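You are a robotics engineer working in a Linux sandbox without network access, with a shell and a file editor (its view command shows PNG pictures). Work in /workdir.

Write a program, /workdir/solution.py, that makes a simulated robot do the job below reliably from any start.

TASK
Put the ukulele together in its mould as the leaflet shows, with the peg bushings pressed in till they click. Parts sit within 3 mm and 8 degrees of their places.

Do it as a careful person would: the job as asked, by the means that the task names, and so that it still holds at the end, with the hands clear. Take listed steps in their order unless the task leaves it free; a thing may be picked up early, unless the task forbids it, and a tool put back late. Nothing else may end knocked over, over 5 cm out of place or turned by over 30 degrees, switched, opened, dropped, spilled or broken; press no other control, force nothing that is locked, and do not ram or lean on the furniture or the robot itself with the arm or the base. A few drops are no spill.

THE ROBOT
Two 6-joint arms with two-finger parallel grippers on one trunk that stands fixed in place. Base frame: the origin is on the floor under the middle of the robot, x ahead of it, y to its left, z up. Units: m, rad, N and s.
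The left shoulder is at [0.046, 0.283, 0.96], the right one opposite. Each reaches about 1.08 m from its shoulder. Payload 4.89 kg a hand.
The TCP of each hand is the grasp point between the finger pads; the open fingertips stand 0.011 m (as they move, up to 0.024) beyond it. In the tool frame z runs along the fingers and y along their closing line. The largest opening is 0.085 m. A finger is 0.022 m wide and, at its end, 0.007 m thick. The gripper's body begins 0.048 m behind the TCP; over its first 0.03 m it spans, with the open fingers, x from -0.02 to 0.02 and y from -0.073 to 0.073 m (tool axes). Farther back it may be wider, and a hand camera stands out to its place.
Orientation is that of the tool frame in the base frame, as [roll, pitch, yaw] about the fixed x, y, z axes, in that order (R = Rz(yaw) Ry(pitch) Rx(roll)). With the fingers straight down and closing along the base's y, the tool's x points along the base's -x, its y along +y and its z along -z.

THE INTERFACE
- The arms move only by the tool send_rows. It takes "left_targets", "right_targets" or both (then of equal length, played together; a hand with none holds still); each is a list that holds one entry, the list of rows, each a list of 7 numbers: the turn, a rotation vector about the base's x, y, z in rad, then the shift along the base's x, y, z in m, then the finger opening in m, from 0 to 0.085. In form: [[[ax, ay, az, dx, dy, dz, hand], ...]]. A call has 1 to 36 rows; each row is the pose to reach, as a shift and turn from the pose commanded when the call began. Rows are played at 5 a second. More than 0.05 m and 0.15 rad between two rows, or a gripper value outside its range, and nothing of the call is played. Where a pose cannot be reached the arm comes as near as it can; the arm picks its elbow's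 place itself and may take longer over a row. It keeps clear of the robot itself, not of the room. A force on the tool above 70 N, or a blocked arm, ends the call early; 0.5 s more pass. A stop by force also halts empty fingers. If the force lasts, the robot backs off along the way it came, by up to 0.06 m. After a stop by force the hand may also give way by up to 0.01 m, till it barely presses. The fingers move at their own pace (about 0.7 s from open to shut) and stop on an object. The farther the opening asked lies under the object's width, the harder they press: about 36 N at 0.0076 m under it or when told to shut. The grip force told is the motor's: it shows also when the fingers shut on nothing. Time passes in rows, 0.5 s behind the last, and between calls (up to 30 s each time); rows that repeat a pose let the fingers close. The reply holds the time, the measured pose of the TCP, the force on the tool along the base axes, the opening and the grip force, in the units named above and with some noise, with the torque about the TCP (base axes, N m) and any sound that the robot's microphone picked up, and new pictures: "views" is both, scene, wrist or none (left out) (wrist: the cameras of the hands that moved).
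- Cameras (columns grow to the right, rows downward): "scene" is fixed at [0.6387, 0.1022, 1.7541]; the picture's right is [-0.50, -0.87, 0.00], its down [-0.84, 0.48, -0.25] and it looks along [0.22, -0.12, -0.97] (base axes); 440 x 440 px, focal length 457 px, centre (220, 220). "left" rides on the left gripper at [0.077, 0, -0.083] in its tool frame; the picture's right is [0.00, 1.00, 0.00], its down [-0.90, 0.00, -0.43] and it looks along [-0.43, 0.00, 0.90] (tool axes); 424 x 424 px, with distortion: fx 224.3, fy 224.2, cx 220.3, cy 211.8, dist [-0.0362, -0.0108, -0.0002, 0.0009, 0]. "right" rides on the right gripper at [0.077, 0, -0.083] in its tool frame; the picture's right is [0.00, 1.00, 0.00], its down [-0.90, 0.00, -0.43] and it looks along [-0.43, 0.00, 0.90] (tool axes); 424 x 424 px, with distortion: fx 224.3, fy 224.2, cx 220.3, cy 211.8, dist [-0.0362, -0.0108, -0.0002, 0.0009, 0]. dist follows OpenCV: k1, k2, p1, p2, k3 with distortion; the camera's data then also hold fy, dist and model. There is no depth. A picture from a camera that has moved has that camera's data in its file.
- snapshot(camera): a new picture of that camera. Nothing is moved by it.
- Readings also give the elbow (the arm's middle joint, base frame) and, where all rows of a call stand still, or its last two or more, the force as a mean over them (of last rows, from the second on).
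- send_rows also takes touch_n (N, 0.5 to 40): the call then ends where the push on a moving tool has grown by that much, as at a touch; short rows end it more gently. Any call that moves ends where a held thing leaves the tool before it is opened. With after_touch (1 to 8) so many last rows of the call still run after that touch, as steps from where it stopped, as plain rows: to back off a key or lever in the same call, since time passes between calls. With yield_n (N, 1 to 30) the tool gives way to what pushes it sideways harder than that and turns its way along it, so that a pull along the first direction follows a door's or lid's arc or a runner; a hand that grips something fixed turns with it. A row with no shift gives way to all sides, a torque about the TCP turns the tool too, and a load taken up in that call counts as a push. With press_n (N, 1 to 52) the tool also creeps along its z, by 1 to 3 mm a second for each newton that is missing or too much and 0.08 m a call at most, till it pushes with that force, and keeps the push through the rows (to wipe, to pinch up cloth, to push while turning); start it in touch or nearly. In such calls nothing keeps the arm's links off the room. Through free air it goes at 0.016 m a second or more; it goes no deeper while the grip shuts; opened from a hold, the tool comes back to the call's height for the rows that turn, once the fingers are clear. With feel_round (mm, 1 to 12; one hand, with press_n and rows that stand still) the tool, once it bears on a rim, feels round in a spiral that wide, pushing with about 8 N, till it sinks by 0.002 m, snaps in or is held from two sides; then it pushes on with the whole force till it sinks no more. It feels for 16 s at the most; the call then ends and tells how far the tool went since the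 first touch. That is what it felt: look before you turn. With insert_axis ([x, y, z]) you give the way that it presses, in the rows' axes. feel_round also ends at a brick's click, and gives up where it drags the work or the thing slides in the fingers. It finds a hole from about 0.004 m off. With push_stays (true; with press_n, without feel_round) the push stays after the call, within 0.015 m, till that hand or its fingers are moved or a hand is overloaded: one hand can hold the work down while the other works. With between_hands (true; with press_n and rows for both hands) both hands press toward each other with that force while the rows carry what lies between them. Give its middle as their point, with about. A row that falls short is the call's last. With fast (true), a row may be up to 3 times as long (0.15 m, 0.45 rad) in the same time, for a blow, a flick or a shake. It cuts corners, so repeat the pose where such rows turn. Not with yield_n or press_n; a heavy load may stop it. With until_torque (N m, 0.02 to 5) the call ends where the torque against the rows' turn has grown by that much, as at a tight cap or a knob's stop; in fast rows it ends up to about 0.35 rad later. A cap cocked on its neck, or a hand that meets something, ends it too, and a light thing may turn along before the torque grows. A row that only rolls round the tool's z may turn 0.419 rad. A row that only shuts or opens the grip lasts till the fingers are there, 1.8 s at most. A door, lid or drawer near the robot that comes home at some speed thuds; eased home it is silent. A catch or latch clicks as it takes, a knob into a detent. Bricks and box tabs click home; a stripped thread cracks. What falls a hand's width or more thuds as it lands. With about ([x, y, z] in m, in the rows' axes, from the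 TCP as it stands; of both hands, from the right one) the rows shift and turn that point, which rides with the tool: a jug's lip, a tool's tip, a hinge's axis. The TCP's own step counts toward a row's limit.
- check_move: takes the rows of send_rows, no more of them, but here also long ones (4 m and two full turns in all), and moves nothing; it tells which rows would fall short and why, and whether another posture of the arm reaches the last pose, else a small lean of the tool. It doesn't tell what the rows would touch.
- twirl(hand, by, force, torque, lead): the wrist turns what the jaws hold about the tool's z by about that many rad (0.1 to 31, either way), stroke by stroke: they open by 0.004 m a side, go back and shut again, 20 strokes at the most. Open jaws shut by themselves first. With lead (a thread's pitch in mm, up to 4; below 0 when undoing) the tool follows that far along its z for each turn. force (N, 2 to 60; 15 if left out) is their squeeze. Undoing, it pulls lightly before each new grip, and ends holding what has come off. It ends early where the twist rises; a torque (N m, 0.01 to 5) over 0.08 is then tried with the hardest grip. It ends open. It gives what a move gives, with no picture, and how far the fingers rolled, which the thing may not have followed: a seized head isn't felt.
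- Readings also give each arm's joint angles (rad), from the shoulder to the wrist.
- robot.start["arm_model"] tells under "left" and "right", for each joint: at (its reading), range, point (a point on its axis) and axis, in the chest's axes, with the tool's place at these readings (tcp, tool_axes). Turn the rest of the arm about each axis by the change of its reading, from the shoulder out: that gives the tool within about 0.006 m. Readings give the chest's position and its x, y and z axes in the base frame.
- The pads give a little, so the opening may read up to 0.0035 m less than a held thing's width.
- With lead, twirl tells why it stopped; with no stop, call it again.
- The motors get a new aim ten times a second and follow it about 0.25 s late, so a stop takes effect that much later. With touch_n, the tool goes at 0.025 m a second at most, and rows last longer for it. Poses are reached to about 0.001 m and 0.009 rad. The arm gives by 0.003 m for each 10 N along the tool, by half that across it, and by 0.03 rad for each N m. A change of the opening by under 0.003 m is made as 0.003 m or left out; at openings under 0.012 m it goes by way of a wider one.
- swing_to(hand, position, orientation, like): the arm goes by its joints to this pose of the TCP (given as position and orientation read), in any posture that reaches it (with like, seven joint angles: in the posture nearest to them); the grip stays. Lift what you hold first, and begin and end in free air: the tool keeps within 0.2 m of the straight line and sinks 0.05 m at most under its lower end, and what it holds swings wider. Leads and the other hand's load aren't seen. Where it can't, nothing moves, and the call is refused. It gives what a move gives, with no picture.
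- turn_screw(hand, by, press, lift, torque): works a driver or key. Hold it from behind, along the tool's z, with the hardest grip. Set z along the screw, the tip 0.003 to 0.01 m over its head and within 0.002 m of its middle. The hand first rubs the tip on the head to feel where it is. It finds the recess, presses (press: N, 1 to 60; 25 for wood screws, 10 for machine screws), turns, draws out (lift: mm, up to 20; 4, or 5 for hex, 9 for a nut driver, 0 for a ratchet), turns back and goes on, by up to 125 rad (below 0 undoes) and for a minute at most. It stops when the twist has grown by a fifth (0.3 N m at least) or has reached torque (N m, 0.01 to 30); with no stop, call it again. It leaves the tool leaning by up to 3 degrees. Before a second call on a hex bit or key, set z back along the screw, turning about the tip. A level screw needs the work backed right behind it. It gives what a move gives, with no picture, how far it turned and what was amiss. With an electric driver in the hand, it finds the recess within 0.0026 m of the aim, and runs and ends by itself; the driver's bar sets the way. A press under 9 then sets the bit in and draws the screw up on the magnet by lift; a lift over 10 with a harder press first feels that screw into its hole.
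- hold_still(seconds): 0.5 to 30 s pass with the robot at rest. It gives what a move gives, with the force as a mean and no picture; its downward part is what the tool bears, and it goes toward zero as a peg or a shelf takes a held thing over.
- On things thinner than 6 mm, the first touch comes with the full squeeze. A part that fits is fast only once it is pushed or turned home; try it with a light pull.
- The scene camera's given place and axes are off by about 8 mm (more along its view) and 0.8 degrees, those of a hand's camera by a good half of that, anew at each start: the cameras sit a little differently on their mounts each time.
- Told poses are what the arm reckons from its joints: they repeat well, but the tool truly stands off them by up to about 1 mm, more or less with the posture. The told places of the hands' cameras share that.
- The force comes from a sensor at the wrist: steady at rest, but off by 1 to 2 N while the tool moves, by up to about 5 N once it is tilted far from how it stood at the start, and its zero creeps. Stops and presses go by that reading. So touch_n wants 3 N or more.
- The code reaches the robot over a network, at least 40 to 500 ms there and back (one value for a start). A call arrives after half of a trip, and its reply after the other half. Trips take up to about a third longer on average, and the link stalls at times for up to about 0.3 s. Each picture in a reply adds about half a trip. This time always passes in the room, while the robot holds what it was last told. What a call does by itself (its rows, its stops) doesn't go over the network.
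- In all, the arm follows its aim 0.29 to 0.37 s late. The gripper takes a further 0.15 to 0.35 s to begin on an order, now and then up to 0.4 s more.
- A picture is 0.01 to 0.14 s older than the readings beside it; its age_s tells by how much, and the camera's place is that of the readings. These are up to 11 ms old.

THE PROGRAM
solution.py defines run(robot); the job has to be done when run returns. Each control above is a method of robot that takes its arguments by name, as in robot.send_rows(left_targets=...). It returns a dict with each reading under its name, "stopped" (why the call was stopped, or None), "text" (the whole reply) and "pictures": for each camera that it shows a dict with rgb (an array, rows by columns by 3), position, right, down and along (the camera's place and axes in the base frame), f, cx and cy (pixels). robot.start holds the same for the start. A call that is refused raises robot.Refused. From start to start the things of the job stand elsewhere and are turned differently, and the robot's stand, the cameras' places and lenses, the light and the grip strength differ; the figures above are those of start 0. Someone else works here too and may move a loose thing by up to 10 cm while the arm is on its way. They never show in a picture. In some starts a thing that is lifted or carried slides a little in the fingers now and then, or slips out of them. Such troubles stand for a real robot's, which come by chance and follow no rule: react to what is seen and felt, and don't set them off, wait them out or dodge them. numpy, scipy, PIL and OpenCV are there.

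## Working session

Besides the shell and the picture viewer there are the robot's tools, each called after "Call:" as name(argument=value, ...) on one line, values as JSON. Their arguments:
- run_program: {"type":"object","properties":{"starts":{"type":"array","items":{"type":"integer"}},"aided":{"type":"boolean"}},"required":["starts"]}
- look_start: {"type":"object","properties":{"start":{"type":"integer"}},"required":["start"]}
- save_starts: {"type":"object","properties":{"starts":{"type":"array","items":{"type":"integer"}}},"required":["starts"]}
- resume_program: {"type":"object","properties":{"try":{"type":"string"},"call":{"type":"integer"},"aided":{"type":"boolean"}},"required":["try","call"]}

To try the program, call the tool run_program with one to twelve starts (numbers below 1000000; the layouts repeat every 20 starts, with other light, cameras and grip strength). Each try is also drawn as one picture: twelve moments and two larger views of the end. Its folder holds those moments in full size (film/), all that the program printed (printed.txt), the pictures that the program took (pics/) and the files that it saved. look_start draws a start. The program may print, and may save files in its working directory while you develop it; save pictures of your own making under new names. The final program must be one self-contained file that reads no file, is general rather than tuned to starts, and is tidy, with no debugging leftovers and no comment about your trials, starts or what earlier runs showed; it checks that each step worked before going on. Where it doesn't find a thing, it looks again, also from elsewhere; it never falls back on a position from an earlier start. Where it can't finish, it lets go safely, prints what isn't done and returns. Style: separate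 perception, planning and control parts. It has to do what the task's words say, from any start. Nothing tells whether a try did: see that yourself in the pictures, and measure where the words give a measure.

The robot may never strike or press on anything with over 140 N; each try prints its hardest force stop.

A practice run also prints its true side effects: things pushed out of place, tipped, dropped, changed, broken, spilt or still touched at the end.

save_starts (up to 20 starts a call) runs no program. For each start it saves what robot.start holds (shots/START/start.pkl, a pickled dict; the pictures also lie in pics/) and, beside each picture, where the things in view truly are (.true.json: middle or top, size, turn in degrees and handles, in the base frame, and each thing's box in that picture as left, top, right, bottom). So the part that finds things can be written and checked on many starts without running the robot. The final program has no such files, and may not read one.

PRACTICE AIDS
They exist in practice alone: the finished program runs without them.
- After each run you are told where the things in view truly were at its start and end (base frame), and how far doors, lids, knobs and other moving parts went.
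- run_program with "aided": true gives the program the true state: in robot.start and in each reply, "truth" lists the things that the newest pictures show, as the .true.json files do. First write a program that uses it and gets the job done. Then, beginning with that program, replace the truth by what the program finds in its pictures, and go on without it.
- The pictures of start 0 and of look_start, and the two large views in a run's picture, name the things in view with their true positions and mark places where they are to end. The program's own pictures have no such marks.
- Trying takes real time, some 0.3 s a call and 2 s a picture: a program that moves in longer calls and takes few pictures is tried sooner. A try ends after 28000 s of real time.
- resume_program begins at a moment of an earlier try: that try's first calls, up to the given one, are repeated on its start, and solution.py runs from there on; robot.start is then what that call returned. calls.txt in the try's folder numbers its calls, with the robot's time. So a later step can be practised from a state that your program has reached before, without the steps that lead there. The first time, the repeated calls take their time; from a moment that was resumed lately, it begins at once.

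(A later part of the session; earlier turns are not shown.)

```bash
cd /workdir/dev; cat src/f_picture.py src/g_search.py src/m_kinematics.py
```

```text
# ======================================================================================
# Perception
# ======================================================================================

EDGE_NOISE = 0.5


def told_pose(data):
    axes = np.transpose([data["right"], data["down"], data["along"]])
    return Pose(data["position"], Rotation.from_matrix(axes).as_matrix())


class Picture:
    """A picture with its lens and the pose of its camera (x right, y down, z ahead)."""

    def __init__(self, data, camera, tool=None, opening=None):
        self.camera, self.tool, self.opening = camera, tool, opening
        self.rgb = np.asarray(data["rgb"], np.float32)
        self.log = np.log(cv2.GaussianBlur(self.rgb, (0, 0), 0.6) + 12)
        self.focal = np.array([data["f"], data.get("fy", data["f"])])
        self.centre = np.array([data["cx"], data["cy"]]) - 0.5
        self.distortion = np.array(data.get("dist", np.zeros(5)), float)
        self.clear = np.ones(self.rgb.shape[:2], np.uint8)

    def pixels(self, points):
        """Where points, given in the camera's frame, show in the picture."""
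        depth = np.maximum(points[..., 2], 5 * MM)
        x, y = points[..., 0] / depth, points[..., 1] / depth
        k1, k2, p1, p2, k3 = self.distortion
        r = np.minimum(x * x + y * y, 3.0)
        gain = 1 + r * (k1 + r * (k2 + r * k3))
        bent = np.stack([x * gain + 2 * p1 * x * y + p2 * (r + 2 * x * x),
                         y * gain + p1 * (r + 2 * y * y) + 2 * p2 * x * y], -1)
        return bent * self.focal + self.centre

    def aim(self, mount):
        """Places the camera of a hand's picture on its mount, and hides the hand."""
        self.camera = self.tool @ mount
        self.clear[:] = 1
        self.hide(self.tool, hand_pieces(self.opening))

    def uncovered(self):
        """A copy in which nothing is hidden."""
        other = copy(self)
        other.clear = np.ones_like(self.clear)
        return other

    def project(self, points):
        return self.pixels(self.camera.inv(points))

    def hide(self, pose, pieces, margin=2):
        """Notes that these pieces cover what lies behind them."""
        placed = self.camera.inv @ pose
        for piece in pieces:
            points = placed(piece)
            points = points[points[:, 2] > 0.01]
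            if len(points) > 2:
                outline = cv2.convexHull(np.int32(np.rint(self.pixels(points))))
                cv2.fillConvexPoly(self.clear, outline, 0)
                cv2.polylines(self.clear, [outline], True, 0, 2 * margin + 1)

    def sample(self, image, pixels, how=cv2.INTER_LINEAR):
        grid = np.asarray(pixels, np.float32).reshape(len(pixels), -1, 2)
        values = cv2.remap(image, grid, None, how)
        return values.reshape(pixels.shape[:-1] + image.shape[2:])

    def shows(self, pixels):
        size = np.array(self.clear.shape[::-1])
        inside = np.all((pixels > 4) & (pixels < size - 5), -1)
        return inside & (self.sample(self.clear, pixels, cv2.INTER_NEAREST) > 0)

    def view_of(self, point):
        """How well a point shows: 0 if not at all, more from near and from above."""
        sight = self.camera.p - point
        return float(self.shows(self.project(point[None]))[0] * unit(sight)[2] ** 2 / np.linalg.norm(sight))

    def normals(self, edges, placed):
        """The pixels of the edges of a part (placed in the camera's frame) and their normals."""
        at = self.pixels(placed(edges.point))
        along = self.pixels(placed(edges.point + edges.tangent * 0.2 * MM)) - at
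        out = self.pixels(placed(edges.point + edges.outward * 0.2 * MM)) - at
        normal = unit(along[:, ::-1] * (1, -1))
        return at, normal * np.where(np.sum(normal * out, 1) < 0, -1, 1)[:, None]

    def find_edges(self, at, normal, tint, span):
        """Looks along each normal for a step of the right tint.

        Returns how far out each step lies, in pixels, and a weight that is 0 where none is.
        """
        offsets = np.arange(-span - 1.5, span + 1.6, 0.5)
        line = at[:, None] + offsets[None, :, None] * normal[:, None]
        side = normal[:, None, ::-1] * (0.7, -0.7)
        colour = sum(self.sample(self.rgb, line + k * side, cv2.INTER_CUBIC) for k in (-1, 0, 1)) / 3
        log = np.log(np.maximum(colour, 0) + 12)
        change = log[:, :-4] - log[:, 4:]
        right_way = np.einsum("nkc,nc->nk", change, tint)
        right_way += ~tint.any(1)[:, None] * np.abs(change).mean(2)
        slope = np.linalg.norm(colour[:, :-4] + colour[:, 1:-3] - colour[:, 3:-1] - colour[:, 4:], axis=2)
        offsets = offsets[2:-2]
        peak = (slope[:, 1:-1] >= slope[:, :-2]) & (slope[:, 1:-1] > slope[:, 2:])
        merit = np.sqrt(np.maximum(right_way[:, 1:-1], 0)) * peak
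        merit *= np.exp(-0.5 * (offsets[1:-1] / (0.8 * span)) ** 2)
        best = np.argmax(merit, 1) + 1
        rows = np.arange(len(at))
        low, mid, high = (slope[rows, best + k] for k in (-1, 0, 1))
        between = 0.25 * (low - high) / np.minimum(low - 2 * mid + high, -1e-6)
        weight = np.clip((right_way[rows, best] - 0.04) / 0.12, 0, 1) * peak[rows, best - 1]
        return offsets[best] + np.clip(between, -0.25, 0.25), weight


@dataclass
class Fit:
    """What a fit found: its values, the share of edges matched and how sure the values are."""
    values: np.ndarray
    match: float
    seen: int
    spread: np.ndarray


def fit_edges(views, prior, spans=(5, 3, 2, 1.5, 1.5), start=None):
    """Finds the values that lay model edges on the edges in pictures.

    Each view is (picture, shape, place), where place(values) is the pose of the shape in
    that camera's frame. The values are expected near 0, give or take 'prior'.
    """
    prior = np.asarray(prior, float)
    values = np.zeros(len(prior)) if start is None else np.array(start, float)
    free = np.flatnonzero(prior > 0)
    spread = prior.copy()
    for span in spans:
        slopes, offsets, weights = [np.zeros((0, len(free)))], [np.zeros(0)], [np.zeros(0)]
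        for picture, shape, place in views:
            placed = place(values)
            edges = shape(placed.inv.p)
            edges = edges.only(picture.shows(picture.pixels(placed(edges.point))))
            if not len(edges.point):
                continue
            at, normal = picture.normals(edges, placed)
            offset, weight = picture.find_edges(at, normal, edges.tint, span)
            steps = np.eye(len(prior))[free] * 1e-5
            moved = [picture.pixels(place(values + step)(edges.point)) - at for step in steps]
            slopes.append(np.einsum("pnk,nk->np", np.reshape(moved, (-1, len(at), 2)), normal) / 1e-5)
            offsets.append(offset)
            weights.append(weight)
        slope, offset, weight = map(np.concatenate, (slopes, offsets, weights))
        step = np.zeros(len(free))
        for softness in (1.0, 0.5, 0.3, 0.25, 0.25):
            miss = offset - slope @ step
            trust = weight / (1 + (miss / (softness * span)) ** 2) ** 2 / EDGE_NOISE ** 2
            normal_matrix = slope.T @ (slope * trust[:, None]) + np.diag(prior[free] ** -2)
            step = np.linalg.solve(normal_matrix,
                                   slope.T @ (trust * offset) - values[free] / prior[free] ** 2)
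        values[free] += step
        spread[free] = np.sqrt(np.diag(np.linalg.inv(normal_matrix)))
    matched = (np.abs(offset - slope @ step) < 0.8) & (weight > 0.2)
    return Fit(values, float(matched.sum() / max(len(matched), 1)), len(matched), spread)


def refit(shape, pose, pivot, pictures, prior, spans=(4, 2.5, 1.5, 1.5), start=None):
    """Moves the pose about the pivot's axes till the shape lies on its edges in the pictures."""
    local = pivot.inv @ pose
    views = [(picture, shape, lambda twist, eye=picture.camera.inv: eye @ pivot.nudged(twist) @ local)
             for picture in pictures]
    fit = fit_edges(views, prior, spans, start)
    return pivot.nudged(fit.values) @ local, fit


def sureness(across, up, tilt, yaw):
    """A prior for refit, from millimetres and degrees."""
    return np.array([across * MM, across * MM, up * MM, tilt * DEG, tilt * DEG, yaw * DEG])


class Chart:
    """The edges of some pictures, laid onto level planes over a rectangle of the bench."""

    def __init__(self, pictures, low, high, grain):
        self.pictures, self.grain = pictures, grain
        xs, ys = (np.arange(a, b, grain) for a, b in zip(low[:2], high[:2]))
        self.cells = np.stack(np.meshgrid(xs, ys), -1)
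        self.planes = {}

    def plane(self, level):
        """Each picture's log colours on this plane, with how well it sees each cell."""
        if level not in self.planes:
            coarse = np.dstack([self.cells[::4, ::4], np.full(self.cells[::4, ::4].shape[:2], level)])
            self.planes[level] = []
            for picture in self.pictures:
                sight = picture.camera.p - coarse
                maps = np.dstack([picture.project(coarse), unit(sight)[..., 2] ** 4]).astype(np.float32)
                maps = cv2.warpAffine(maps, np.array([[4.0, 0, 0], [0, 4, 0]]), self.cells.shape[1::-1],
                                      borderMode=cv2.BORDER_REPLICATE)
                weight = picture.shows(maps[..., :2]) * maps[..., 2]
                if weight.any():
                    blur = 0.4 * self.grain * picture.focal[0] / abs(sight[0, 0, 2])
                    colours = picture.sample(cv2.GaussianBlur(picture.log, (0, 0), blur), maps[..., :2])
                    self.planes[level].append((colours, weight))
        return self.planes[level]

    def slope(self, level, tint):
        """The direction in which the tint falls off on this plane, of length near 1 at an edge.

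        Without a tint either side of an edge may be the lighter, so the direction's angle is doubled.
        """
        total, weights = np.zeros((2, *self.cells.shape[:2]), np.float32), 0.02
        for colours, weight in self.plane(level):
            x, y = (cv2.Sobel(colours, cv2.CV_32F, *way, scale=-1 / 8) for way in ((1, 0), (0, 1)))
            if any(tint):
                fall, faint = np.array([x, y]) @ np.float32(tint), 0.025
            else:
                fall, faint = np.array([x * x - y * y, 2 * x * y]) @ np.ones(3, np.float32), 0.004
            total += fall * (weight / (np.hypot(*fall) + faint))
            weights = weights + weight
        return total / weights


def balanced(edges):
    """A choice of the edges, with shares such that a part's ends count as much as its sides."""
    main = np.linalg.eigh(edges.outward.T @ edges.outward)[1][:, 2]
    is_side = np.abs(edges.outward @ main) > 0.7
    groups = [np.flatnonzero(member) for member in (is_side, ~is_side)]
    groups = [group[::len(group) // 40 + 1] for group in groups]
    shares = [np.full(len(group), 0.5 / max(len(group), 1)) for group in groups]
    return edges.only(np.concatenate(groups)), np.concatenate(shares)


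class Search:
    """Looks for a part whose middle lies between two corners. Edges of 'earlier' pictures don't count."""

    def __init__(self, pictures, kind, low, high, earlier=()):
        self.kind, self.grain = kind, kind.grain * MM
        self.pad = int(kind.radius / self.grain) + 2
        corners = np.subtract(low, self.pad * self.grain), np.add(high, self.pad * self.grain)
        self.now, self.before = (Chart(group, *corners, self.grain) for group in (pictures, earlier))
        self.slopes = {}

    def slope(self, z, tint):
        key = round(z / 0.003) * 0.003, tuple(tint)
        if key not in self.slopes:
            self.slopes[key] = self.now.slope(*key) - self.before.slope(*key)
        return self.slopes[key]

    def best(self, stances, count=1, yaws=None, anyhow=False):
        """The likeliest poses, with their scores.

        A stance is a pose of the part with its middle over the origin; it is tried at the given
        yaws, else at all. With 'anyhow' the part may lie on any ground.
        """
        kind, pad = self.kind, self.pad
        rows, columns = np.array(self.now.cells.shape[:2]) - 2 * pad
        best, choice, tried = np.full((rows, columns), -1, np.float32), np.zeros((rows, columns), int), []
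        for stance in stances:
            edges = (kind.look(stance) if anyhow else kind.shape)(stance.inv(stance.p * Z + Z))
            edges, shares = balanced(edges.only(edges.tint.any(1) | anyhow))
            points, angles = stance(edges.point), np.arctan2(*(edges.outward @ stance.R.T).T[1::-1])
            slopes = [self.slope(z, tint) for z, tint in zip(points[:, 2], edges.tint)]
            arm = np.hypot(*points[:, :2].T).max()
            span = 2 * np.pi / (kind.turns or 1) if stance.tilt < 0.1 else 2 * np.pi
            is_round = arm < 0.008 and abs(stance.R[2, 2]) > 0.9
            for yaw in np.arange(0, span, span if is_round else 1.4 * self.grain / arm) if yaws is None else yaws:
                spin, normals = Pose.level((0, 0, 0), yaw), shares * np.exp(1j * (angles + yaw) * (1 + anyhow))
                score = np.zeros((rows, columns), np.float32)
                for (i, j, _), normal, slope in zip(np.rint(spin(points) / self.grain).astype(int) + pad, normals, slopes):
                    cv2.scaleAdd(slope[0, j:j + rows, i:i + columns], normal.real, score, score)
                    cv2.scaleAdd(slope[1, j:j + rows, i:i + columns], normal.imag, score, score)
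                choice[score > best] = len(tried)
                np.maximum(best, score, out=best)
                tried.append(spin @ stance)
        found = []
        for _ in range(count):
            row, column = np.unravel_index(best.argmax(), best.shape)
            place = self.now.cells[row + pad, column + pad]
            found.append((float(best[row, column]), tried[choice[row, column]].shifted(np.r_[place, 0])))
            cv2.circle(best, (int(column), int(row)), int(min(kind.radius, 0.009) / self.grain) + 1, -1, -1)
        return found


def standing(kind, height, R=np.eye(3)):
    """The stance of a part that is turned by R and rests at this height."""
    return Pose(np.r_[-(R @ kind.middle)[:2], height - (kind.corners @ R[2]).min()], R)


def pivot_of(kind, pose):
    """Level axes at the part's middle."""
    return Pose.level(pose(kind.middle), bearing(pose.R[:, 1]) - np.pi / 2)


def find_mould(scene):
    """The pose of the mould, roughly, from the scene camera's picture."""
    eye, along = scene.camera.p, scene.camera.R[:, 2]
    found = []
    for height in np.arange(0.55, 0.96, 0.05):
        middle = eye + along * (height - eye[2]) / along[2]
        found += Search([scene], HOLLOW, middle - 0.4, middle + 0.4).best([standing(HOLLOW, height)])
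    pose = max(found, key=lambda entry: entry[0])[1]
    ray = unit(pose(HOLLOW.middle) - eye)
    tries = [pose.shifted(ray * step) for step in np.arange(-0.06, 0.061, 0.02)]
    fits = [refit(MOULD.shape, start, pivot_of(HOLLOW, start), [scene], sureness(15, 20, 0, 3), (3, 2, 1.5, 1))
            for start in tries]
    return max(fits, key=lambda entry: entry[1].match)


# ======================================================================================
# Planning
# ======================================================================================

def leaning(azimuth, lean, camera_ahead=True):
    """A tool that points down and by 'lean' toward 'azimuth', and closes across that way.

    With the camera ahead, a lean of 25 degrees makes it look straight down.
    """
    down = np.diag([1.0, -1, -1] if camera_ahead else [-1.0, 1, -1])
    return turn(Z * azimuth) @ turn(-Y * lean) @ down


def looking(target, distance, R):
    """The tool pose with orientation R whose camera sees the target clear above the fingers."""
    camera = Pose(R=R) @ CAMERA_MOUNT
    return Pose(target - camera(unit([0, -0.27, 1]) * distance), R)


class Kinematics:
    """One arm in closed form.

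    A posture is the azimuth of the arm's plane, the place of the first wrist joint in that
    plane, and the three wrist angles. Between two postures in reach, all lie in reach.
    """
    SPIN_MARGIN = 0.02
    STRETCH_MARGIN = 0.005
    WRIST_ROOM = 0.122

    def __init__(self, start, side):
        model = start["arm_model"][side]
        chest = Pose(start["chest position"], np.transpose(start["chest axes"]))
        base, shoulder, _, elbow, wrist, bend, _ = chest(np.array(model["point"]))
        across = chest.R @ model["axis"][1]
        across *= np.sign(across[1])
        tcp, along = chest(model["tcp"]), chest.R @ model["tool_axes"][2]
        self.base, self.floor = base, 0.0
        self.offset = (bend - base) @ across
        self.hand = (tcp - bend) @ along
        self.link = np.linalg.norm(tcp - self.hand * along - bend)
        self.span = sum(np.linalg.norm(np.cross(a - b, across)) for a, b in ((elbow, shoulder), (wrist, elbow)))
        self.spin = model["range"][6][1]

    def posture(self, pose):
        along = pose.R[:, 2]
        centre = pose.p - self.hand * along - self.base
        azimuth = bearing(centre) - np.arcsin(self.offset / max(np.hypot(*centre[:2]), 0.2))
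        ahead, across = heading(azimuth), heading(azimuth + np.pi / 2)
        link = unit(np.cross(along, across))
        wrist = centre - self.link * link
        return np.array([azimuth, wrist @ ahead, wrist[2], np.arctan2(link[2], link @ ahead),
                         np.arcsin(along @ across), np.arctan2(link @ pose.R[:, 1], -link @ pose.R[:, 0])])

    def pose(self, posture):
        azimuth, out, up, pitch, bend, spin = posture
        ahead, across = heading(azimuth), heading(azimuth + np.pi / 2)
        link = np.cos(pitch) * ahead + np.sin(pitch) * Z
        along = np.cos(bend) * np.cross(across, link) + np.sin(bend) * across
        R = np.c_[-link, np.cross(link, along), along] @ turn(Z * spin)
        centre = out * ahead + up * Z + self.offset * across + self.link * link
        return Pose(self.base + centre + self.hand * along, R)

    def reaches(self, *poses, reserve=1.0):
        """Whether all poses are in reach, with this share of the usual margins to spare."""
        for pose in poses:
            _, out, up, pitch, bend, spin = self.posture(pose)
            if (not 0.25 < np.hypot(out, up) < self.span - reserve * self.STRETCH_MARGIN or abs(bend) > 1.2
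                    or abs(spin) > self.spin - reserve * self.SPIN_MARGIN or not -1.0 < pitch < 1.7
                    or self.base[2] + up < self.floor + self.WRIST_ROOM):
                return False
        return True

    def in_reach(self, pose):
        """The pose, drawn toward the shoulder if it is too far, and turned back if the wrist ends before it."""
        posture = self.posture(pose)
        posture[5] = np.clip(posture[5], self.SPIN_MARGIN - self.spin, self.spin - self.SPIN_MARGIN)
        posture[1:3] *= min(1.0, (self.span - self.STRETCH_MARGIN) / np.hypot(*posture[1:3]))
        return self.pose(posture)

    def route(self, start, end):
        """Poses from start to end, a row apart, that begin and end gently."""
        a, b = self.posture(start), self.posture(end)
        probe = [self.pose(a + (b - a) * k / 8) for k in range(9)]
        steps = [p.inv @ q for p, q in zip(probe, probe[1:])]
        rows = 8 * max(max(np.linalg.norm(s.p) / 0.046, np.linalg.norm(turn_vector(s.R)) / 0.14) for s in steps)
        pace = np.ones(int(rows) + 2)
        pace[[0, -1]] = 0.5
        return [self.pose(a + (b - a) * part) for part in np.cumsum(pace) / pace.sum()]


def vantage(model, target, distance, swing=-22 * DEG):
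    """A tool pose in reach that looks at the target as steeply as may be, or None.

    The tool is swung out of the arm's plane, since the wrist's spin ends in that plane.
    """
    for lean in np.arange(10, 62, 3) * DEG:
        pose = looking(target, distance, leaning(bearing(target - model.base) + swing, lean))
        if model.reaches(pose):
            return pose
    return None
```

```bash
cd /workdir/dev; cat x3.py rec.py fc.py cs.py build.sh ed.py tr.sh; cat mock.py | head -70
```

```text
STATE = None; FIRST = 0; LAST = 20
PATIENCE = 3
_print = print
def print(*a):
    say('PRINT', *a)
def run(robot):
    failed = []
    try:
        robot, job = begin(robot, STATE)
        for k, step in list(enumerate(leaflet()))[FIRST:LAST]:
            checkpoint(robot, job, k); say('STEP', k, step.kind.name, 'call', robot.n, 't', robot.t); STEP[0] = k
            try:
                job.do(step)
            except Exception as e:
                print('TROUBLE', k, e); failed.append(k)
                if not isinstance(e, Trouble): say('CRASH', traceback.format_exc())
                if job.hold or k in (2, 7, 13) or len(failed) > 2: break
            finally:
                flush('fit%02d' % k)
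            if robot.t > 1500: break
        job.park(job.arms[job.working])
    except Exception:
        say('CRASH', traceback.format_exc()); _print(traceback.format_exc()[-500:])
    _print('failed', failed)
    robot.save()


# ---- dev: recorder, state, overlays
import pickle, time, traceback, os, sys
from PIL import Image, ImageDraw
np.set_printoptions(suppress=True, linewidth=200, precision=2)
class Recorder:
    def __init__(self, robot, base=0):
        self.robot, self.start, self.Refused, self.log, self.base, self.t = robot, robot.start, robot.Refused, [], base, 0
    def __getattr__(self, name):
        def call(**kw):
            reply = getattr(self.robot, name)(**kw)
            self.log.append((name, kw, reply)); self.t = reply.get('t', self.t)
            extra = [l for l in reply['text'].split('\n') if not l.startswith(('t:', 'left', 'right', 'chest')) and l.strip()]
            extra = [l for l in extra if 'as much as was asked' not in l and 'picture' not in l.lower()]
            if extra and name != 'snapshot': say('   !', ' '.join(extra)[:300])
            return reply
        return call
    @property
    def n(self): return self.base + len(self.log)
    def save(self):
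        pickle.dump((self.start, self.log), open('log.pkl', 'wb'))
OUT = []
def say(*a):
    line = ' '.join(str(x) for x in a); OUT.append(line); open('trace.txt', 'a').write(line + '\n')
KINDS = {k.name: k for k in Bench.SEARCH_ORDER + [MOULD]}
def pack(o):
    if isinstance(o, Kind): return ('#kind', o.name)
    if isinstance(o, Recorder): return ('#robot',)
    if type(o).__name__ in ('Pose', 'Arm', 'Kinematics', 'Bench', 'Thing', 'Job'):
        return ('#obj', type(o).__name__, {k: pack(v) for k, v in o.__dict__.items() if k not in ('reply', 'hold')})
    if isinstance(o, dict): return {k: pack(v) for k, v in o.items()}
    if isinstance(o, list): return [pack(v) for v in o]
    return o
def unpack(o, robot):
    if isinstance(o, tuple) and o and isinstance(o[0], str) and o[0].startswith('#'):
        if o[0] == '#kind': return KINDS[o[1]]
        if o[0] == '#robot': return robot
        x = object.__new__(globals()[o[1]]); x.hold = None; x.free_moves = 0
        x.__dict__.update({k: unpack(v, robot) for k, v in o[2].items()})
        if o[1] == 'Job':
            x.models = {s: a.model for s, a in x.arms.items()}
            for m in x.models.values(): m.floor = x.bench.floor
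        return x
    if isinstance(o, dict): return {k: unpack(v, robot) for k, v in o.items()}
    if isinstance(o, list): return [unpack(v, robot) for v in o]
    return o
FITS = []
def overlay_image(pic, shape, pose, size=330):
    placed = pic.camera.inv @ pose; e = shape(placed.inv.p); al = pic.pixels(placed(e.point))
    al = al[np.all((al > 0) & (al < 424), 1)]
    e = e.only(pic.shows(pic.pixels(placed(e.point)))); at = np.zeros((0, 2)); ok = []
    if len(e.point):
        at, n = pic.normals(e, placed); off, w = pic.find_edges(at, n, e.tint, 1.5); ok = (abs(off) < .8) & (w > .2)
    if not len(al): al = np.array([[0, 0], [423, 423.]])
    c, r = (al.min(0) + al.max(0)) / 2, max(np.ptp(al, axis=0).max() / 2 + 8, 26); s = size / (2 * r)
    M = np.array([[s, 0, size / 2 - s * c[0]], [0, s, size / 2 - s * c[1]]])
    o = cv2.warpAffine(pic.rgb, M, (size, size), flags=cv2.INTER_CUBIC)
    im = Image.fromarray((255 * (np.clip(o, 0, 255) / 255) ** .7).astype(np.uint8)); d = ImageDraw.Draw(im)
    for p, k in zip(at @ M[:, :2].T + M[:, 2], ok): d.ellipse([p[0] - 1, p[1] - 1, p[0] + 1, p[1] + 1], fill=(0, 255, 255) if k else (255, 0, 255))
    return im
_refit = refit
def refit(shape, pose, pivot, pictures, prior, spans=(4, 2.5, 1.5, 1.5), start=None):
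    out, fit = _refit(shape, pose, pivot, pictures, prior, spans, start)
    who = sys._getframe(1).f_code.co_name
    if who.startswith(('measure', 'relocate')):
        say('  ', who, fit.values * 1e3, 'm%.2f a%.2f n%d' % (fit.match, agreement(pictures[-1], shape, out), fit.seen))
        for pic in pictures:
            im = overlay_image(pic, shape, out); ImageDraw.Draw(im).text((2, 2), '%s %.2f' % (who, fit.match), fill='yellow'); FITS.append(im)
    return out, fit
def flush(name):
    if FITS:
        M = Image.new('RGB', (330 * min(len(FITS), 5), 330 * ((len(FITS) + 4) // 5)))
        for k, im in enumerate(FITS): M.paste(im, (330 * (k % 5), 330 * (k // 5)))
        M.save(name + '.png'); FITS.clear()
_feel, _settle, _fingers = Arm.feel, Arm.settle, Arm.fingers
def feel(self, step, force=3.0, pace=0.004):
    p = self.pose; r = _feel(self, step, force, pace)
    say('   feel', force, 'asked %.1f' % (step[2] * 1e3), 'went', (self.pose.p - p.p) * 1e3, r, 'F', self.force, 'w', self.opening); return r
def settle(self, target, keys, play, along=None):
    n = self.robot.n; _settle(self, target, keys, play, along)
    say('   settle', self.robot.n - n, ((self.pose(keys) - target(keys)) * 1e3).ravel())
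def fingers(self, opening):
    _fingers(self, opening); say('   fingers', round(opening * 1e3, 1), self.opening * 1e3, 'F', self.force)
Arm.feel, Arm.settle, Arm.fingers = feel, settle, fingers
def begin(robot, state=None):
    robot = Recorder(robot)
    if state:
        n, o = pickle.load(open(state, 'rb')); robot.base = n
        return robot, unpack(o, robot)
    job = Job(robot); job.survey()
    say('missing', [k.name for k in Bench.SEARCH_ORDER if job.bench.missing(k)])
    return robot, job
def checkpoint(robot, job, k):
    pickle.dump((robot.n, pack(job)), open('state%02d.pkl' % k, 'wb'))
_round = Arm.feel_round
def feel_round(self, *a, **k):
    p = self.pose; t = self.robot.t; _round(self, *a, **k); say('   round', a, 'went', (self.pose.p - p.p) * 1e3, 'F', self.force, 'dt %.1f' % (self.robot.t - t))
Arm.feel_round = feel_round
_push = Arm.push
def push(self, *a, **k):
    p = self.pose; r = _push(self, *a, **k); say('   push', a, 'went', (self.pose.p - p.p) * 1e3, 'F', self.force, r); return r
Arm.push = push
_lower = Job.lower
def lower(self, step, seat, width):
    r = _lower(self, step, seat, width); say('   lower', r, seat.inv(self.hold.pose.p) * 1e3); return r
Job.lower = lower

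def gd(g, pose):
    T = pose @ g.tool; return '%s %s w%d lean%.0f az%.0f' % ('A' if T.R[2, 0] > 0 else 'B', np.round(g.pinch.point[:2]), g.pinch.width, np.degrees(np.arccos(-T.R[2, 2])), np.degrees(bearing(T.R[:, 2])))
def pd(t): return '%s %s yaw%.1f up%s' % (t.kind.name, (t.middle * 1e3).round(1), np.degrees(bearing(t.pose.R[:, 1])) - 90, t.pose.R[2].round(2))
_fit = Job.fit
def fit(self, step, thing, host, plan):
    say('  plan', plan.side, pd(thing), '|', gd(plan.fetch or plan.grip, thing.pose), '|', gd(plan.grip, plan.seat), 'call', self.robot.n); _fit(self, step, thing, host, plan)
Job.fit = fit
_look_for = Job.look_for
def look_for(self, kind, around):
    _look_for(self, kind, around); say('   look_for', around * 1e3, [pd(t) for t in self.bench.of_kind(kind, False)])
Job.look_for = look_for
_ferry, _shove = Job.ferry, Job.shove
def td(T): return 'lean%.0f az%.0f' % (np.degrees(np.arccos(-T.R[2, 2])), np.degrees(bearing(T.R[:, 2])))
def ferry(self, arm, brace, plan):
    say('  ferry', pd(brace), td(plan.tool), 'roll%.0f' % np.degrees(np.arcsin(abs(plan.tool.R[2, 1]))), 'call', self.robot.n); _ferry(self, arm, brace, plan)
def shove(self, arm, brace, poses):
    say('  shove', pd(brace), td(poses[0]), (poses[-1].p - poses[0].p) * 1e3, 'call', self.robot.n); _shove(self, arm, brace, poses)
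Job.ferry, Job.shove = ferry, shove
_sight = Job.sight
def sight(self):
    before = self.hold.pose; kind = self.hold.thing.kind; arm = self.hold.arm
    try: return _sight(self)
    finally:
        after = self.hold.pose; T = [t for t in self.robot.log[-1][2].get('truth', []) if kind.name.split()[-1] in t['name']]
        m0, m1 = before(kind.middle), after(kind.middle); T = sorted(T, key=lambda t: np.linalg.norm(t['centre'] - m0))[:1]
        say('   sight moved', (m1 - m0) * 1e3, np.degrees(turn_vector(after.R @ before.R.T)), *[('truth', np.round((t['centre'] - m1) * 1e3, 1).tolist(), t['tilt'], round(np.degrees(after.tilt))) for t in T])
Job.sight = sight

CASES = []
_look = Arm.look
def look(self):
    p = _look(self); p.call = len(self.robot.log) - 1; return p
Arm.look = look
def frozen(o):
    if isinstance(o, Picture): return ('#pic', getattr(o, 'call', None), pack(o.camera), pack(o.tool), o.opening, np.packbits(o.clear))
    if isinstance(o, Step): return ('#step', o.kind.name, o.place)
    if isinstance(o, list): return [frozen(v) for v in o]
    if isinstance(o, Shape) or callable(o) and not isinstance(o, Pose): return None
    return pack(o)
def cased(f):
    def g(*a):
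        n = len(CASES); args = [frozen(v) for v in a]; r = f(*a); CASES.append((f.__name__, STEP[0], args, pack(r))); return r
    g.__name__ = f.__name__; return g
STEP = [0]
measure_held, measure_host, measure_seated, relocate = map(cased, (measure_held, measure_host, measure_seated, relocate))
_save = Recorder.save
def save(self):
    _save(self); pickle.dump(CASES, open('cases.pkl', 'wb'))
Recorder.save = save
def truth_of(robot, kind, near):
    T = [t for m, _, r in robot.log[-4:] if m == 'snapshot' for t in r.get('truth', []) if kind.name.split()[-1] in t['name'].split()[-1]]
    return [(np.round(np.array(t['centre']) * 1e3).tolist(), t['yaw'], t['tilt']) for t in sorted(T, key=lambda t: np.linalg.norm((t['centre'] - near)[:2]))[:1]]
_look_for2 = Job.look_for
def look_for(self, kind, around):
    _look_for2(self, kind, around); say('   TRUTH', kind.name, truth_of(self.robot, kind, around))
Job.look_for = look_for
_pinch = Job.pinch
def pinch(self, arm, *a):
    _pinch(self, arm, *a); self.robot.pinched = (self.robot.t, arm.pose.p)
Job.pinch = pinch
_let_go = Job.let_go
def let_go(self, thing):
    t, p = self.robot.__dict__.get('pinched', (0, 0)); arm = self.arms[self.working]
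    if 'left the tool' in arm.reply['text']: say('  SLIP', thing.kind.name, 'after %.1f s' % (self.robot.t - t), (arm.pose.p - p) * 1e3, 'call', self.robot.n)
    return _let_go(self, thing)
Job.let_go = let_go
# finder cases from logs
exec(open('/workdir/dev/cs.py').read())
import time
NAMES={'bridge pin':PIN,'ukulele neck':NECK,'string nut':NUT}
def kind_of(t):
    return NAMES.get(t['name']) or next((k for k in KINDS.values() if k.name in t['name'] and k.pinches),None)
def add_stands(b):
    for t in list(b.things):
        if t.kind.stand and not any(o.kind is t.kind.stand for o in b.things): b.things.append(Thing(t.kind.stand,Pose.level(np.r_[t.middle[:2],b.floor],b.mould.yaw),True))
def strays(pattern,maxw=.0):
    for d in sorted(glob.glob(f'/workdir/runs/{pattern}')):
        st,log=pickle.load(open(d+'/log.pkl','rb')); states=[(pickle.load(open(f,'rb'))[0],f) for f in sorted(glob.glob(d+'/state*.pkl'))]
        job0=loadjob(states[0][1]); add_stands(job0.bench); G={}
        ks=[k for k,e in enumerate(log) if e[0]=='snapshot']
        for k in ks[10:]:
            w=[x[2][log[k][1]['camera']+'_gripper_width'] for x in log[:k] if x[0]!='snapshot'][-1]
            if w<.08: continue
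            for t in log[k][2].get('truth',[]):
                kind=kind_of(t)
                if kind and kind.pinches:
                    c=np.array(t['centre'])
                    if min(np.linalg.norm(o.middle-c) for o in job0.bench.things+[Thing(kind,Pose())] if o.kind is kind)<.0055: continue
                    if c[2]>.78 and t['tilt']<2 and abs(c[0]-.96)<.025: continue
                    G.setdefault((kind.name,tuple(c),t['yaw'],t['tilt']),[]).append(k)
        for (name,c,yaw,tilt),kk in G.items():
            c=np.array(c); P=[]
            for p in sorted([logpic(job0,log,k) for k in kk],key=lambda p:-p.view_of(c)):
                if p.view_of(c) and all(np.linalg.norm(p.camera.p-q.camera.p)>.04 for q in P) and len(P)<3: P.append(p)
            if len(P)<2: continue
            kind=KINDS[name]; job=loadjob([f for n,f in states if n<=kk[0]][-1]); b=job.bench
            b.things+=[t for t in job0.bench.things if t.kind.name in('riser','cradle')]
            album=[logpic(job0,log,k) for k in ks[:10]]
            own=sorted([t for t in job0.bench.things if t.kind is kind],key=lambda t:np.linalg.norm(t.middle-c))[:1]
            for p in album:
                for t in own: p.hide(t.pose,kind.pieces)
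            own=sorted(b.of_kind(kind,False),key=lambda t:np.linalg.norm(t.middle-c))[:1]
            b.things=[t for t in b.things if t not in own]
            yield d.split('start')[-1]+':%d'%kk[0],kind,P,b,album,c,yaw,tilt
def shot(p,kind,pose,c):
    return zoom(p,c,max(24,kind.radius*1.2e3),216,marks=[(kind.look(pose),pose)] if pose else [])
if __name__=='__main__':
    ims=[];names=[]; rng=np.random.default_rng(0)
    for n,kind,P,b,album,c,yaw,tilt in strays(sys.argv[1]):
        if (kind in BRACES)!=(sys.argv[2]=='b'): continue
        t0=time.time(); DEBUG.clear(); r=rediscover(P,kind,Relief(b.floor,b.pieces()),c+rng.uniform(-.03,.03,3),album)
        D=sorted(DEBUG,key=lambda e:-e[0]); wrong=[e[0] for e in D if np.linalg.norm(e[3](kind.middle)-c)>.008]
        print(n,kind.name,len(P),'tilt',tilt,'->',r and ((r(kind.middle)-c)*1e3).round(1),r and round(np.degrees(r.tilt)),[(round(e[0],2),round(e[1]*1e3),int(e[2])) for e in D[:2]],'wrong %.2f'%max(wrong+[0]),'%.0fs'%(time.time()-t0),flush=True)
        ims.append(shot(P[0],kind,r,c)); names.append(n)
    tile(ims,'a',W=1300,names=names)
exec(open('/workdir/dev/tk.py').read())
_r=open('/workdir/dev/rec.py').read()
exec(_r[_r.index('class Recorder'):_r.index('FITS = []')]); exec(_r[_r.index('def gd('):_r.index('_fit = Job.fit')])
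def loadjob(fn):
    n,o=pickle.load(open(fn,'rb')); return unpack(o,None)
STEPS=leaflet()
def thaw(o,log):
    if isinstance(o,tuple) and o and isinstance(o[0],str):
        if o[0]=='#pic':
            r=log[o[1]][2]; d=list(r['pictures'].values())[0]; p=Picture(d,unpack(o[2],None),unpack(o[3],None),o[4]); p.clear=np.unpackbits(o[5])[:424*424].reshape(424,424).copy(); p.truth=r.get('truth',[]); p.call=o[1]; return p
        if o[0]=='#step': return [s for s in STEPS if s.kind.name==o[1] and np.allclose(s.place,o[2],atol=1.5)][0]
    if isinstance(o,list): return [thaw(v,log) for v in o]
    return unpack(o,None)
def cases(pattern,name,steps,first=False):
    for d in sorted(glob.glob(f'/workdir/runs/{pattern}')):
        C=[c for c in pickle.load(open(d+'/cases.pkl','rb')) if c[0]==name and c[1] in steps]
        if first: C=[c for i,c in enumerate(C) if i==0 or C[i-1][1]!=c[1]]
        if C:
            log=pickle.load(open(d+'/log.pkl','rb'))[1]
            for c in C: yield d.split('start')[-1]+':%d'%c[1],thaw(c[2],log),unpack(c[3],None)
def logpic(job,log,k):
    """snapshot k of a log as a calibrated picture"""
    m,kw,r=log[k]; s=kw['camera']; a=job.arms[s]; d=r['pictures'][s]
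    w=[x[2][s+'_gripper_width'] for x in log[:k] if x[0]!='snapshot'][-1]
    p=Picture(d,None,told_pose(d).shifted(a.offset)@a.told_mount.inv,w); p.aim(a.mount); p.truth=r.get('truth',[]); p.call=k; return p
#!/bin/bash
# build.sh [experiment.py] : concatenates src into solution.py; an experiment file replaces run()
cd /workdir/dev; if [ -n "$1" ]; then cat src/*.py rec.py "$@"; else cat src/*.py; fi > ../solution.py; python -m py_compile ../solution.py && rm -rf ../__pycache__; wc -l ../solution.py
def sub(f,a,b,n=1):
    f='/workdir/dev/src/'+f if '/' not in f else f
    s=open(f).read(); assert s.count(a)==n,(f,a,s.count(a)); open(f,'w').write(s.replace(a,b))
#!/bin/bash
# tr.sh pattern [run]: greps the traces of the newest run
cd /workdir/runs; n=${2:-$(ls -d 0*/ | tail -1 | cut -c1-3)}; for d in ${n}_*; do echo "== $d"; grep -E "$1" $d/trace.txt | sed -E 's/ +/ /g; s/up\[[^]]*\]//; s/sd \[[^]]*\]//' | cut -c1-${W:-130}; done
from t5 import *
class Mock:
    def __init__(s,arm): s.arm=arm; s.t=0; s.n=0; s.log=[]; s.widths=[]
    def send_rows(s,**kw):
        a=s.arm; r=kw[a.side+'_targets'][0][-1]; assert len(kw[a.side+'_targets'][0])<=36
        P=Pose(a.aim.p+r[3:6]-a.offset,turn(r[:3])@a.aim.R); s.n+=1
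        w=s.widths.pop(0) if s.widths and r[6]<.008 else r[6]
        return {a.side+'_position':P.p,a.side+'_orientation':Rotation.from_matrix(P.R).as_euler('xyz'),a.side+'_gripper_width':w,a.side+'_force':[0,0,0],'stopped':None,'text':'','heard':'snap' if 'press_n' in kw else None}
if __name__=='__main__':
    job=loadjob('/workdir/runs/038_start123/state08.pkl'); a=job.arms['left']; a.robot=job.robot=Mock(a); a.robot.widths=[.0124]*3
    job.shake_down(a); job.press_home(a)
```

```bash
cd /workdir/dev; cat src/c_edges.py; ls /workdir; ls /workdir/tries 2>/dev/null | tail -14
```

```text
# ======================================================================================
# Drawings of the gripper and the kit
# ======================================================================================

@dataclass
class Edges:
    """Sample points on the outlines that a part shows, in the part's own frame."""
    point: np.ndarray
    tangent: np.ndarray
    outward: np.ndarray
    tint: np.ndarray

    @staticmethod
    def join(parts):
        return Edges(*(np.concatenate([getattr(e, name) for e in parts])
                       for name in ("point", "tangent", "outward", "tint")))

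    def only(self, chosen):
        return Edges(self.point[chosen], self.tangent[chosen], self.outward[chosen],
                     self.tint[chosen])


# How the inside of an outline differs from its outside, as weights on log red, green, blue.
LIGHTER = np.array([0.35, 0.45, 0.2])
DARKER = -LIGHTER
REDDER = np.array([1.0, -1.0, 0.0])
WARMER = np.array([0.7, 0.0, -0.7])
PALER = 0.6 * (LIGHTER + WARMER)
EITHER = np.zeros(3)


class Outline:
    """A level line through corners (mm), with the inside on its left.

    With a depth it is the top of a wall. Where that wall faces the camera, 'facing' says
    whether its "top" edge, its "foot" or "none" of them is to be matched.
    """

    def __init__(self, corners, z, tint, closed=True, depth=0.0, facing="top", pitch=2.0,
                 margin=0.8):
        corners = np.asarray(corners, float)
        ends = np.roll(corners, -1, 0)
        points, tangents = [], []
        for a, b in list(zip(corners, ends))[:None if closed else -1]:
            length = np.linalg.norm(b - a)
            count = max(1, round((length - 2 * margin) / pitch))
            at = margin + (np.arange(count) + 0.5) / count * (length - 2 * margin)
            points.append(a + np.outer(at / length, b - a))
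            tangents.append(np.tile(unit(b - a), (count, 1)))
        points, tangents = np.concatenate(points), np.concatenate(tangents)
        tangents = np.c_[tangents, np.zeros(len(points))]
        self.edges = Edges(np.c_[points, np.full(len(points), z)] * MM, tangents,
                           np.cross(tangents, Z), np.tile(tint, (len(points), 1)))
        self.depth, self.facing = depth * MM, facing

    def __call__(self, eye):
        e = self.edges
        if self.facing == "top":
            return e
        faces = np.sum((eye - e.point) * e.outward, 1) > 0
        if self.facing == "none":
            return e.only(~faces)
        return Edges(e.point - np.outer(faces, Z * self.depth), e.tangent, e.outward, e.tint)


def ring(x, y, diameter, z, tint, count=14, **wall):
    angles = np.arange(count) * 2 * np.pi / count
    radius = diameter / 2 / np.cos(np.pi / count)
    corners = np.c_[x + radius * np.cos(angles), y + radius * np.sin(angles)]
    return Outline(corners, z, tint, pitch=99, margin=0, **wall)


def arc_toward_eye(outline, least):
    """The part of a ring whose normals make at least this cosine with the way to the eye."""
    def arc(eye):
        edges = outline(eye)
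        return edges.only(edges.outward @ unit(eye * (1, 1, 0)) > least)
    return arc


def box(x, y, length, width, z, tint, **wall):
    corners = np.array([(-1, -1), (1, -1), (1, 1), (-1, 1)]) * (length / 2, width / 2) + (x, y)
    return Outline(corners, z, tint, **wall)


def both_sides(corners, z, tint, **wall):
    """An open line on the side of negative y, and its mirror image."""
    corners = np.asarray(corners, float)
    return [Outline(c, z, tint, closed=False, **wall) for c in (corners, corners[::-1] * (1, -1))]


def curve(knots, inset=0.0, count=90):
    """A smooth line through the knots, moved to its left by inset."""
    knots = np.asarray(knots, float)
    marks = np.r_[0, np.cumsum(np.linalg.norm(np.diff(knots, axis=0), axis=1))]
    spline, at = CubicSpline(marks, knots), np.linspace(0, marks[-1], count)
    return spline(at) + inset * unit(spline(at, 1))[:, ::-1] * (-1, 1)


class Shape:
    """The outlines by which a part is recognised."""

    def __init__(self, *outlines):
        self.outlines = outlines

    def __call__(self, eye):
        return Edges.join([outline(eye) for outline in self.outlines])

    def above(self, level):
        """What shows of a part that is sunk in up to this level (mm)."""
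        return Shape(*[outline.above(level * MM) if isinstance(outline, Silhouette) else outline
                       for outline in self.outlines])

    def on_any_ground(self, eye):
        """The same edges, whichever side of them is the lighter."""
        edges = self(eye)
        return Edges(edges.point, edges.tangent, edges.outward, 0 * edges.tint)


def line(a, b, outward, tint, count=8):
    """A straight edge from a to b (mm) that is always in view."""
    points = np.linspace(a, b, count) * MM
    edges = Edges(points, *(np.tile(v, (count, 1)) for v in (unit(np.subtract(b, a)), outward, tint)))
    return lambda eye: edges


def prism(corners, low, high):
    """The corner points of an upright convex piece."""
    return np.array([(x, y, z) for z in (low, high) for x, y in corners]) * MM


def block(x, y, length, width, low, high):
    return prism(np.array([(-1, -1), (1, -1), (1, 1), (-1, 1)]) * (length / 2, width / 2) + (x, y), low, high)


def turned(*profile, x=0.0, y=0.0):
    """The points of a convex piece with round sections, each given as (diameter, z)."""
    angles = np.arange(24) * np.pi / 12
    return np.array([(x + d / 2 * np.cos(a), y + d / 2 * np.sin(a), z) for d, z in profile for a in angles]) * MM


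class Silhouette:
    """The outer outline of convex pieces, as seen from any side."""

    def __init__(self, pieces, tint, pitch=1.2):
        self.pieces, self.tint, self.pitch = pieces, tint, pitch * MM

    def above(self, level):
        pieces = [np.maximum(piece, (-1, -1, level)) for piece in self.pieces if piece[:, 2].max() > level]
        return Silhouette(pieces, self.tint, self.pitch / MM)

    def __call__(self, eye):
        sight = np.concatenate(self.pieces).mean(0) - eye
        ahead = unit(sight)
        across = np.linalg.svd(ahead[None])[2][1:]
        across[1] = np.cross(ahead, across[0])

        def flat(points):
            return np.float32((sight @ ahead) / MM * (points - eye) @ across.T / ((points - eye) @ ahead)[:, None])

        rims = [piece[cv2.convexHull(flat(piece), returnPoints=False)[:, 0]] for piece in self.pieces]
        found = []
        for rim in rims:
            steps = np.roll(rim, -1, 0) - rim
            seen = np.linalg.norm(np.cross(steps, ahead), axis=1) + 1e-9
            marks = np.r_[0, np.cumsum(seen)]
            at = np.arange(self.pitch / 2, marks[-1], self.pitch)
            side = np.searchsorted(marks, at) - 1
            points = rim[side] + steps[side] * ((at - marks[side]) / seen[side])[:, None]
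            edges = Edges(points, unit(steps[side]), unit(np.cross(steps[side], points - eye)),
                          np.tile(self.tint, (len(at), 1)))
            others = [flat(other) for other in rims if other is not rim]
            found.append(edges.only(np.array([
                all(cv2.pointPolygonTest(other, tuple(map(float, p)), True) < -0.45 for other in others)
                for p in flat(points)], bool)))
        return Edges.join(found)
dev
pics
runs
shots
solution.py
start0
v
```

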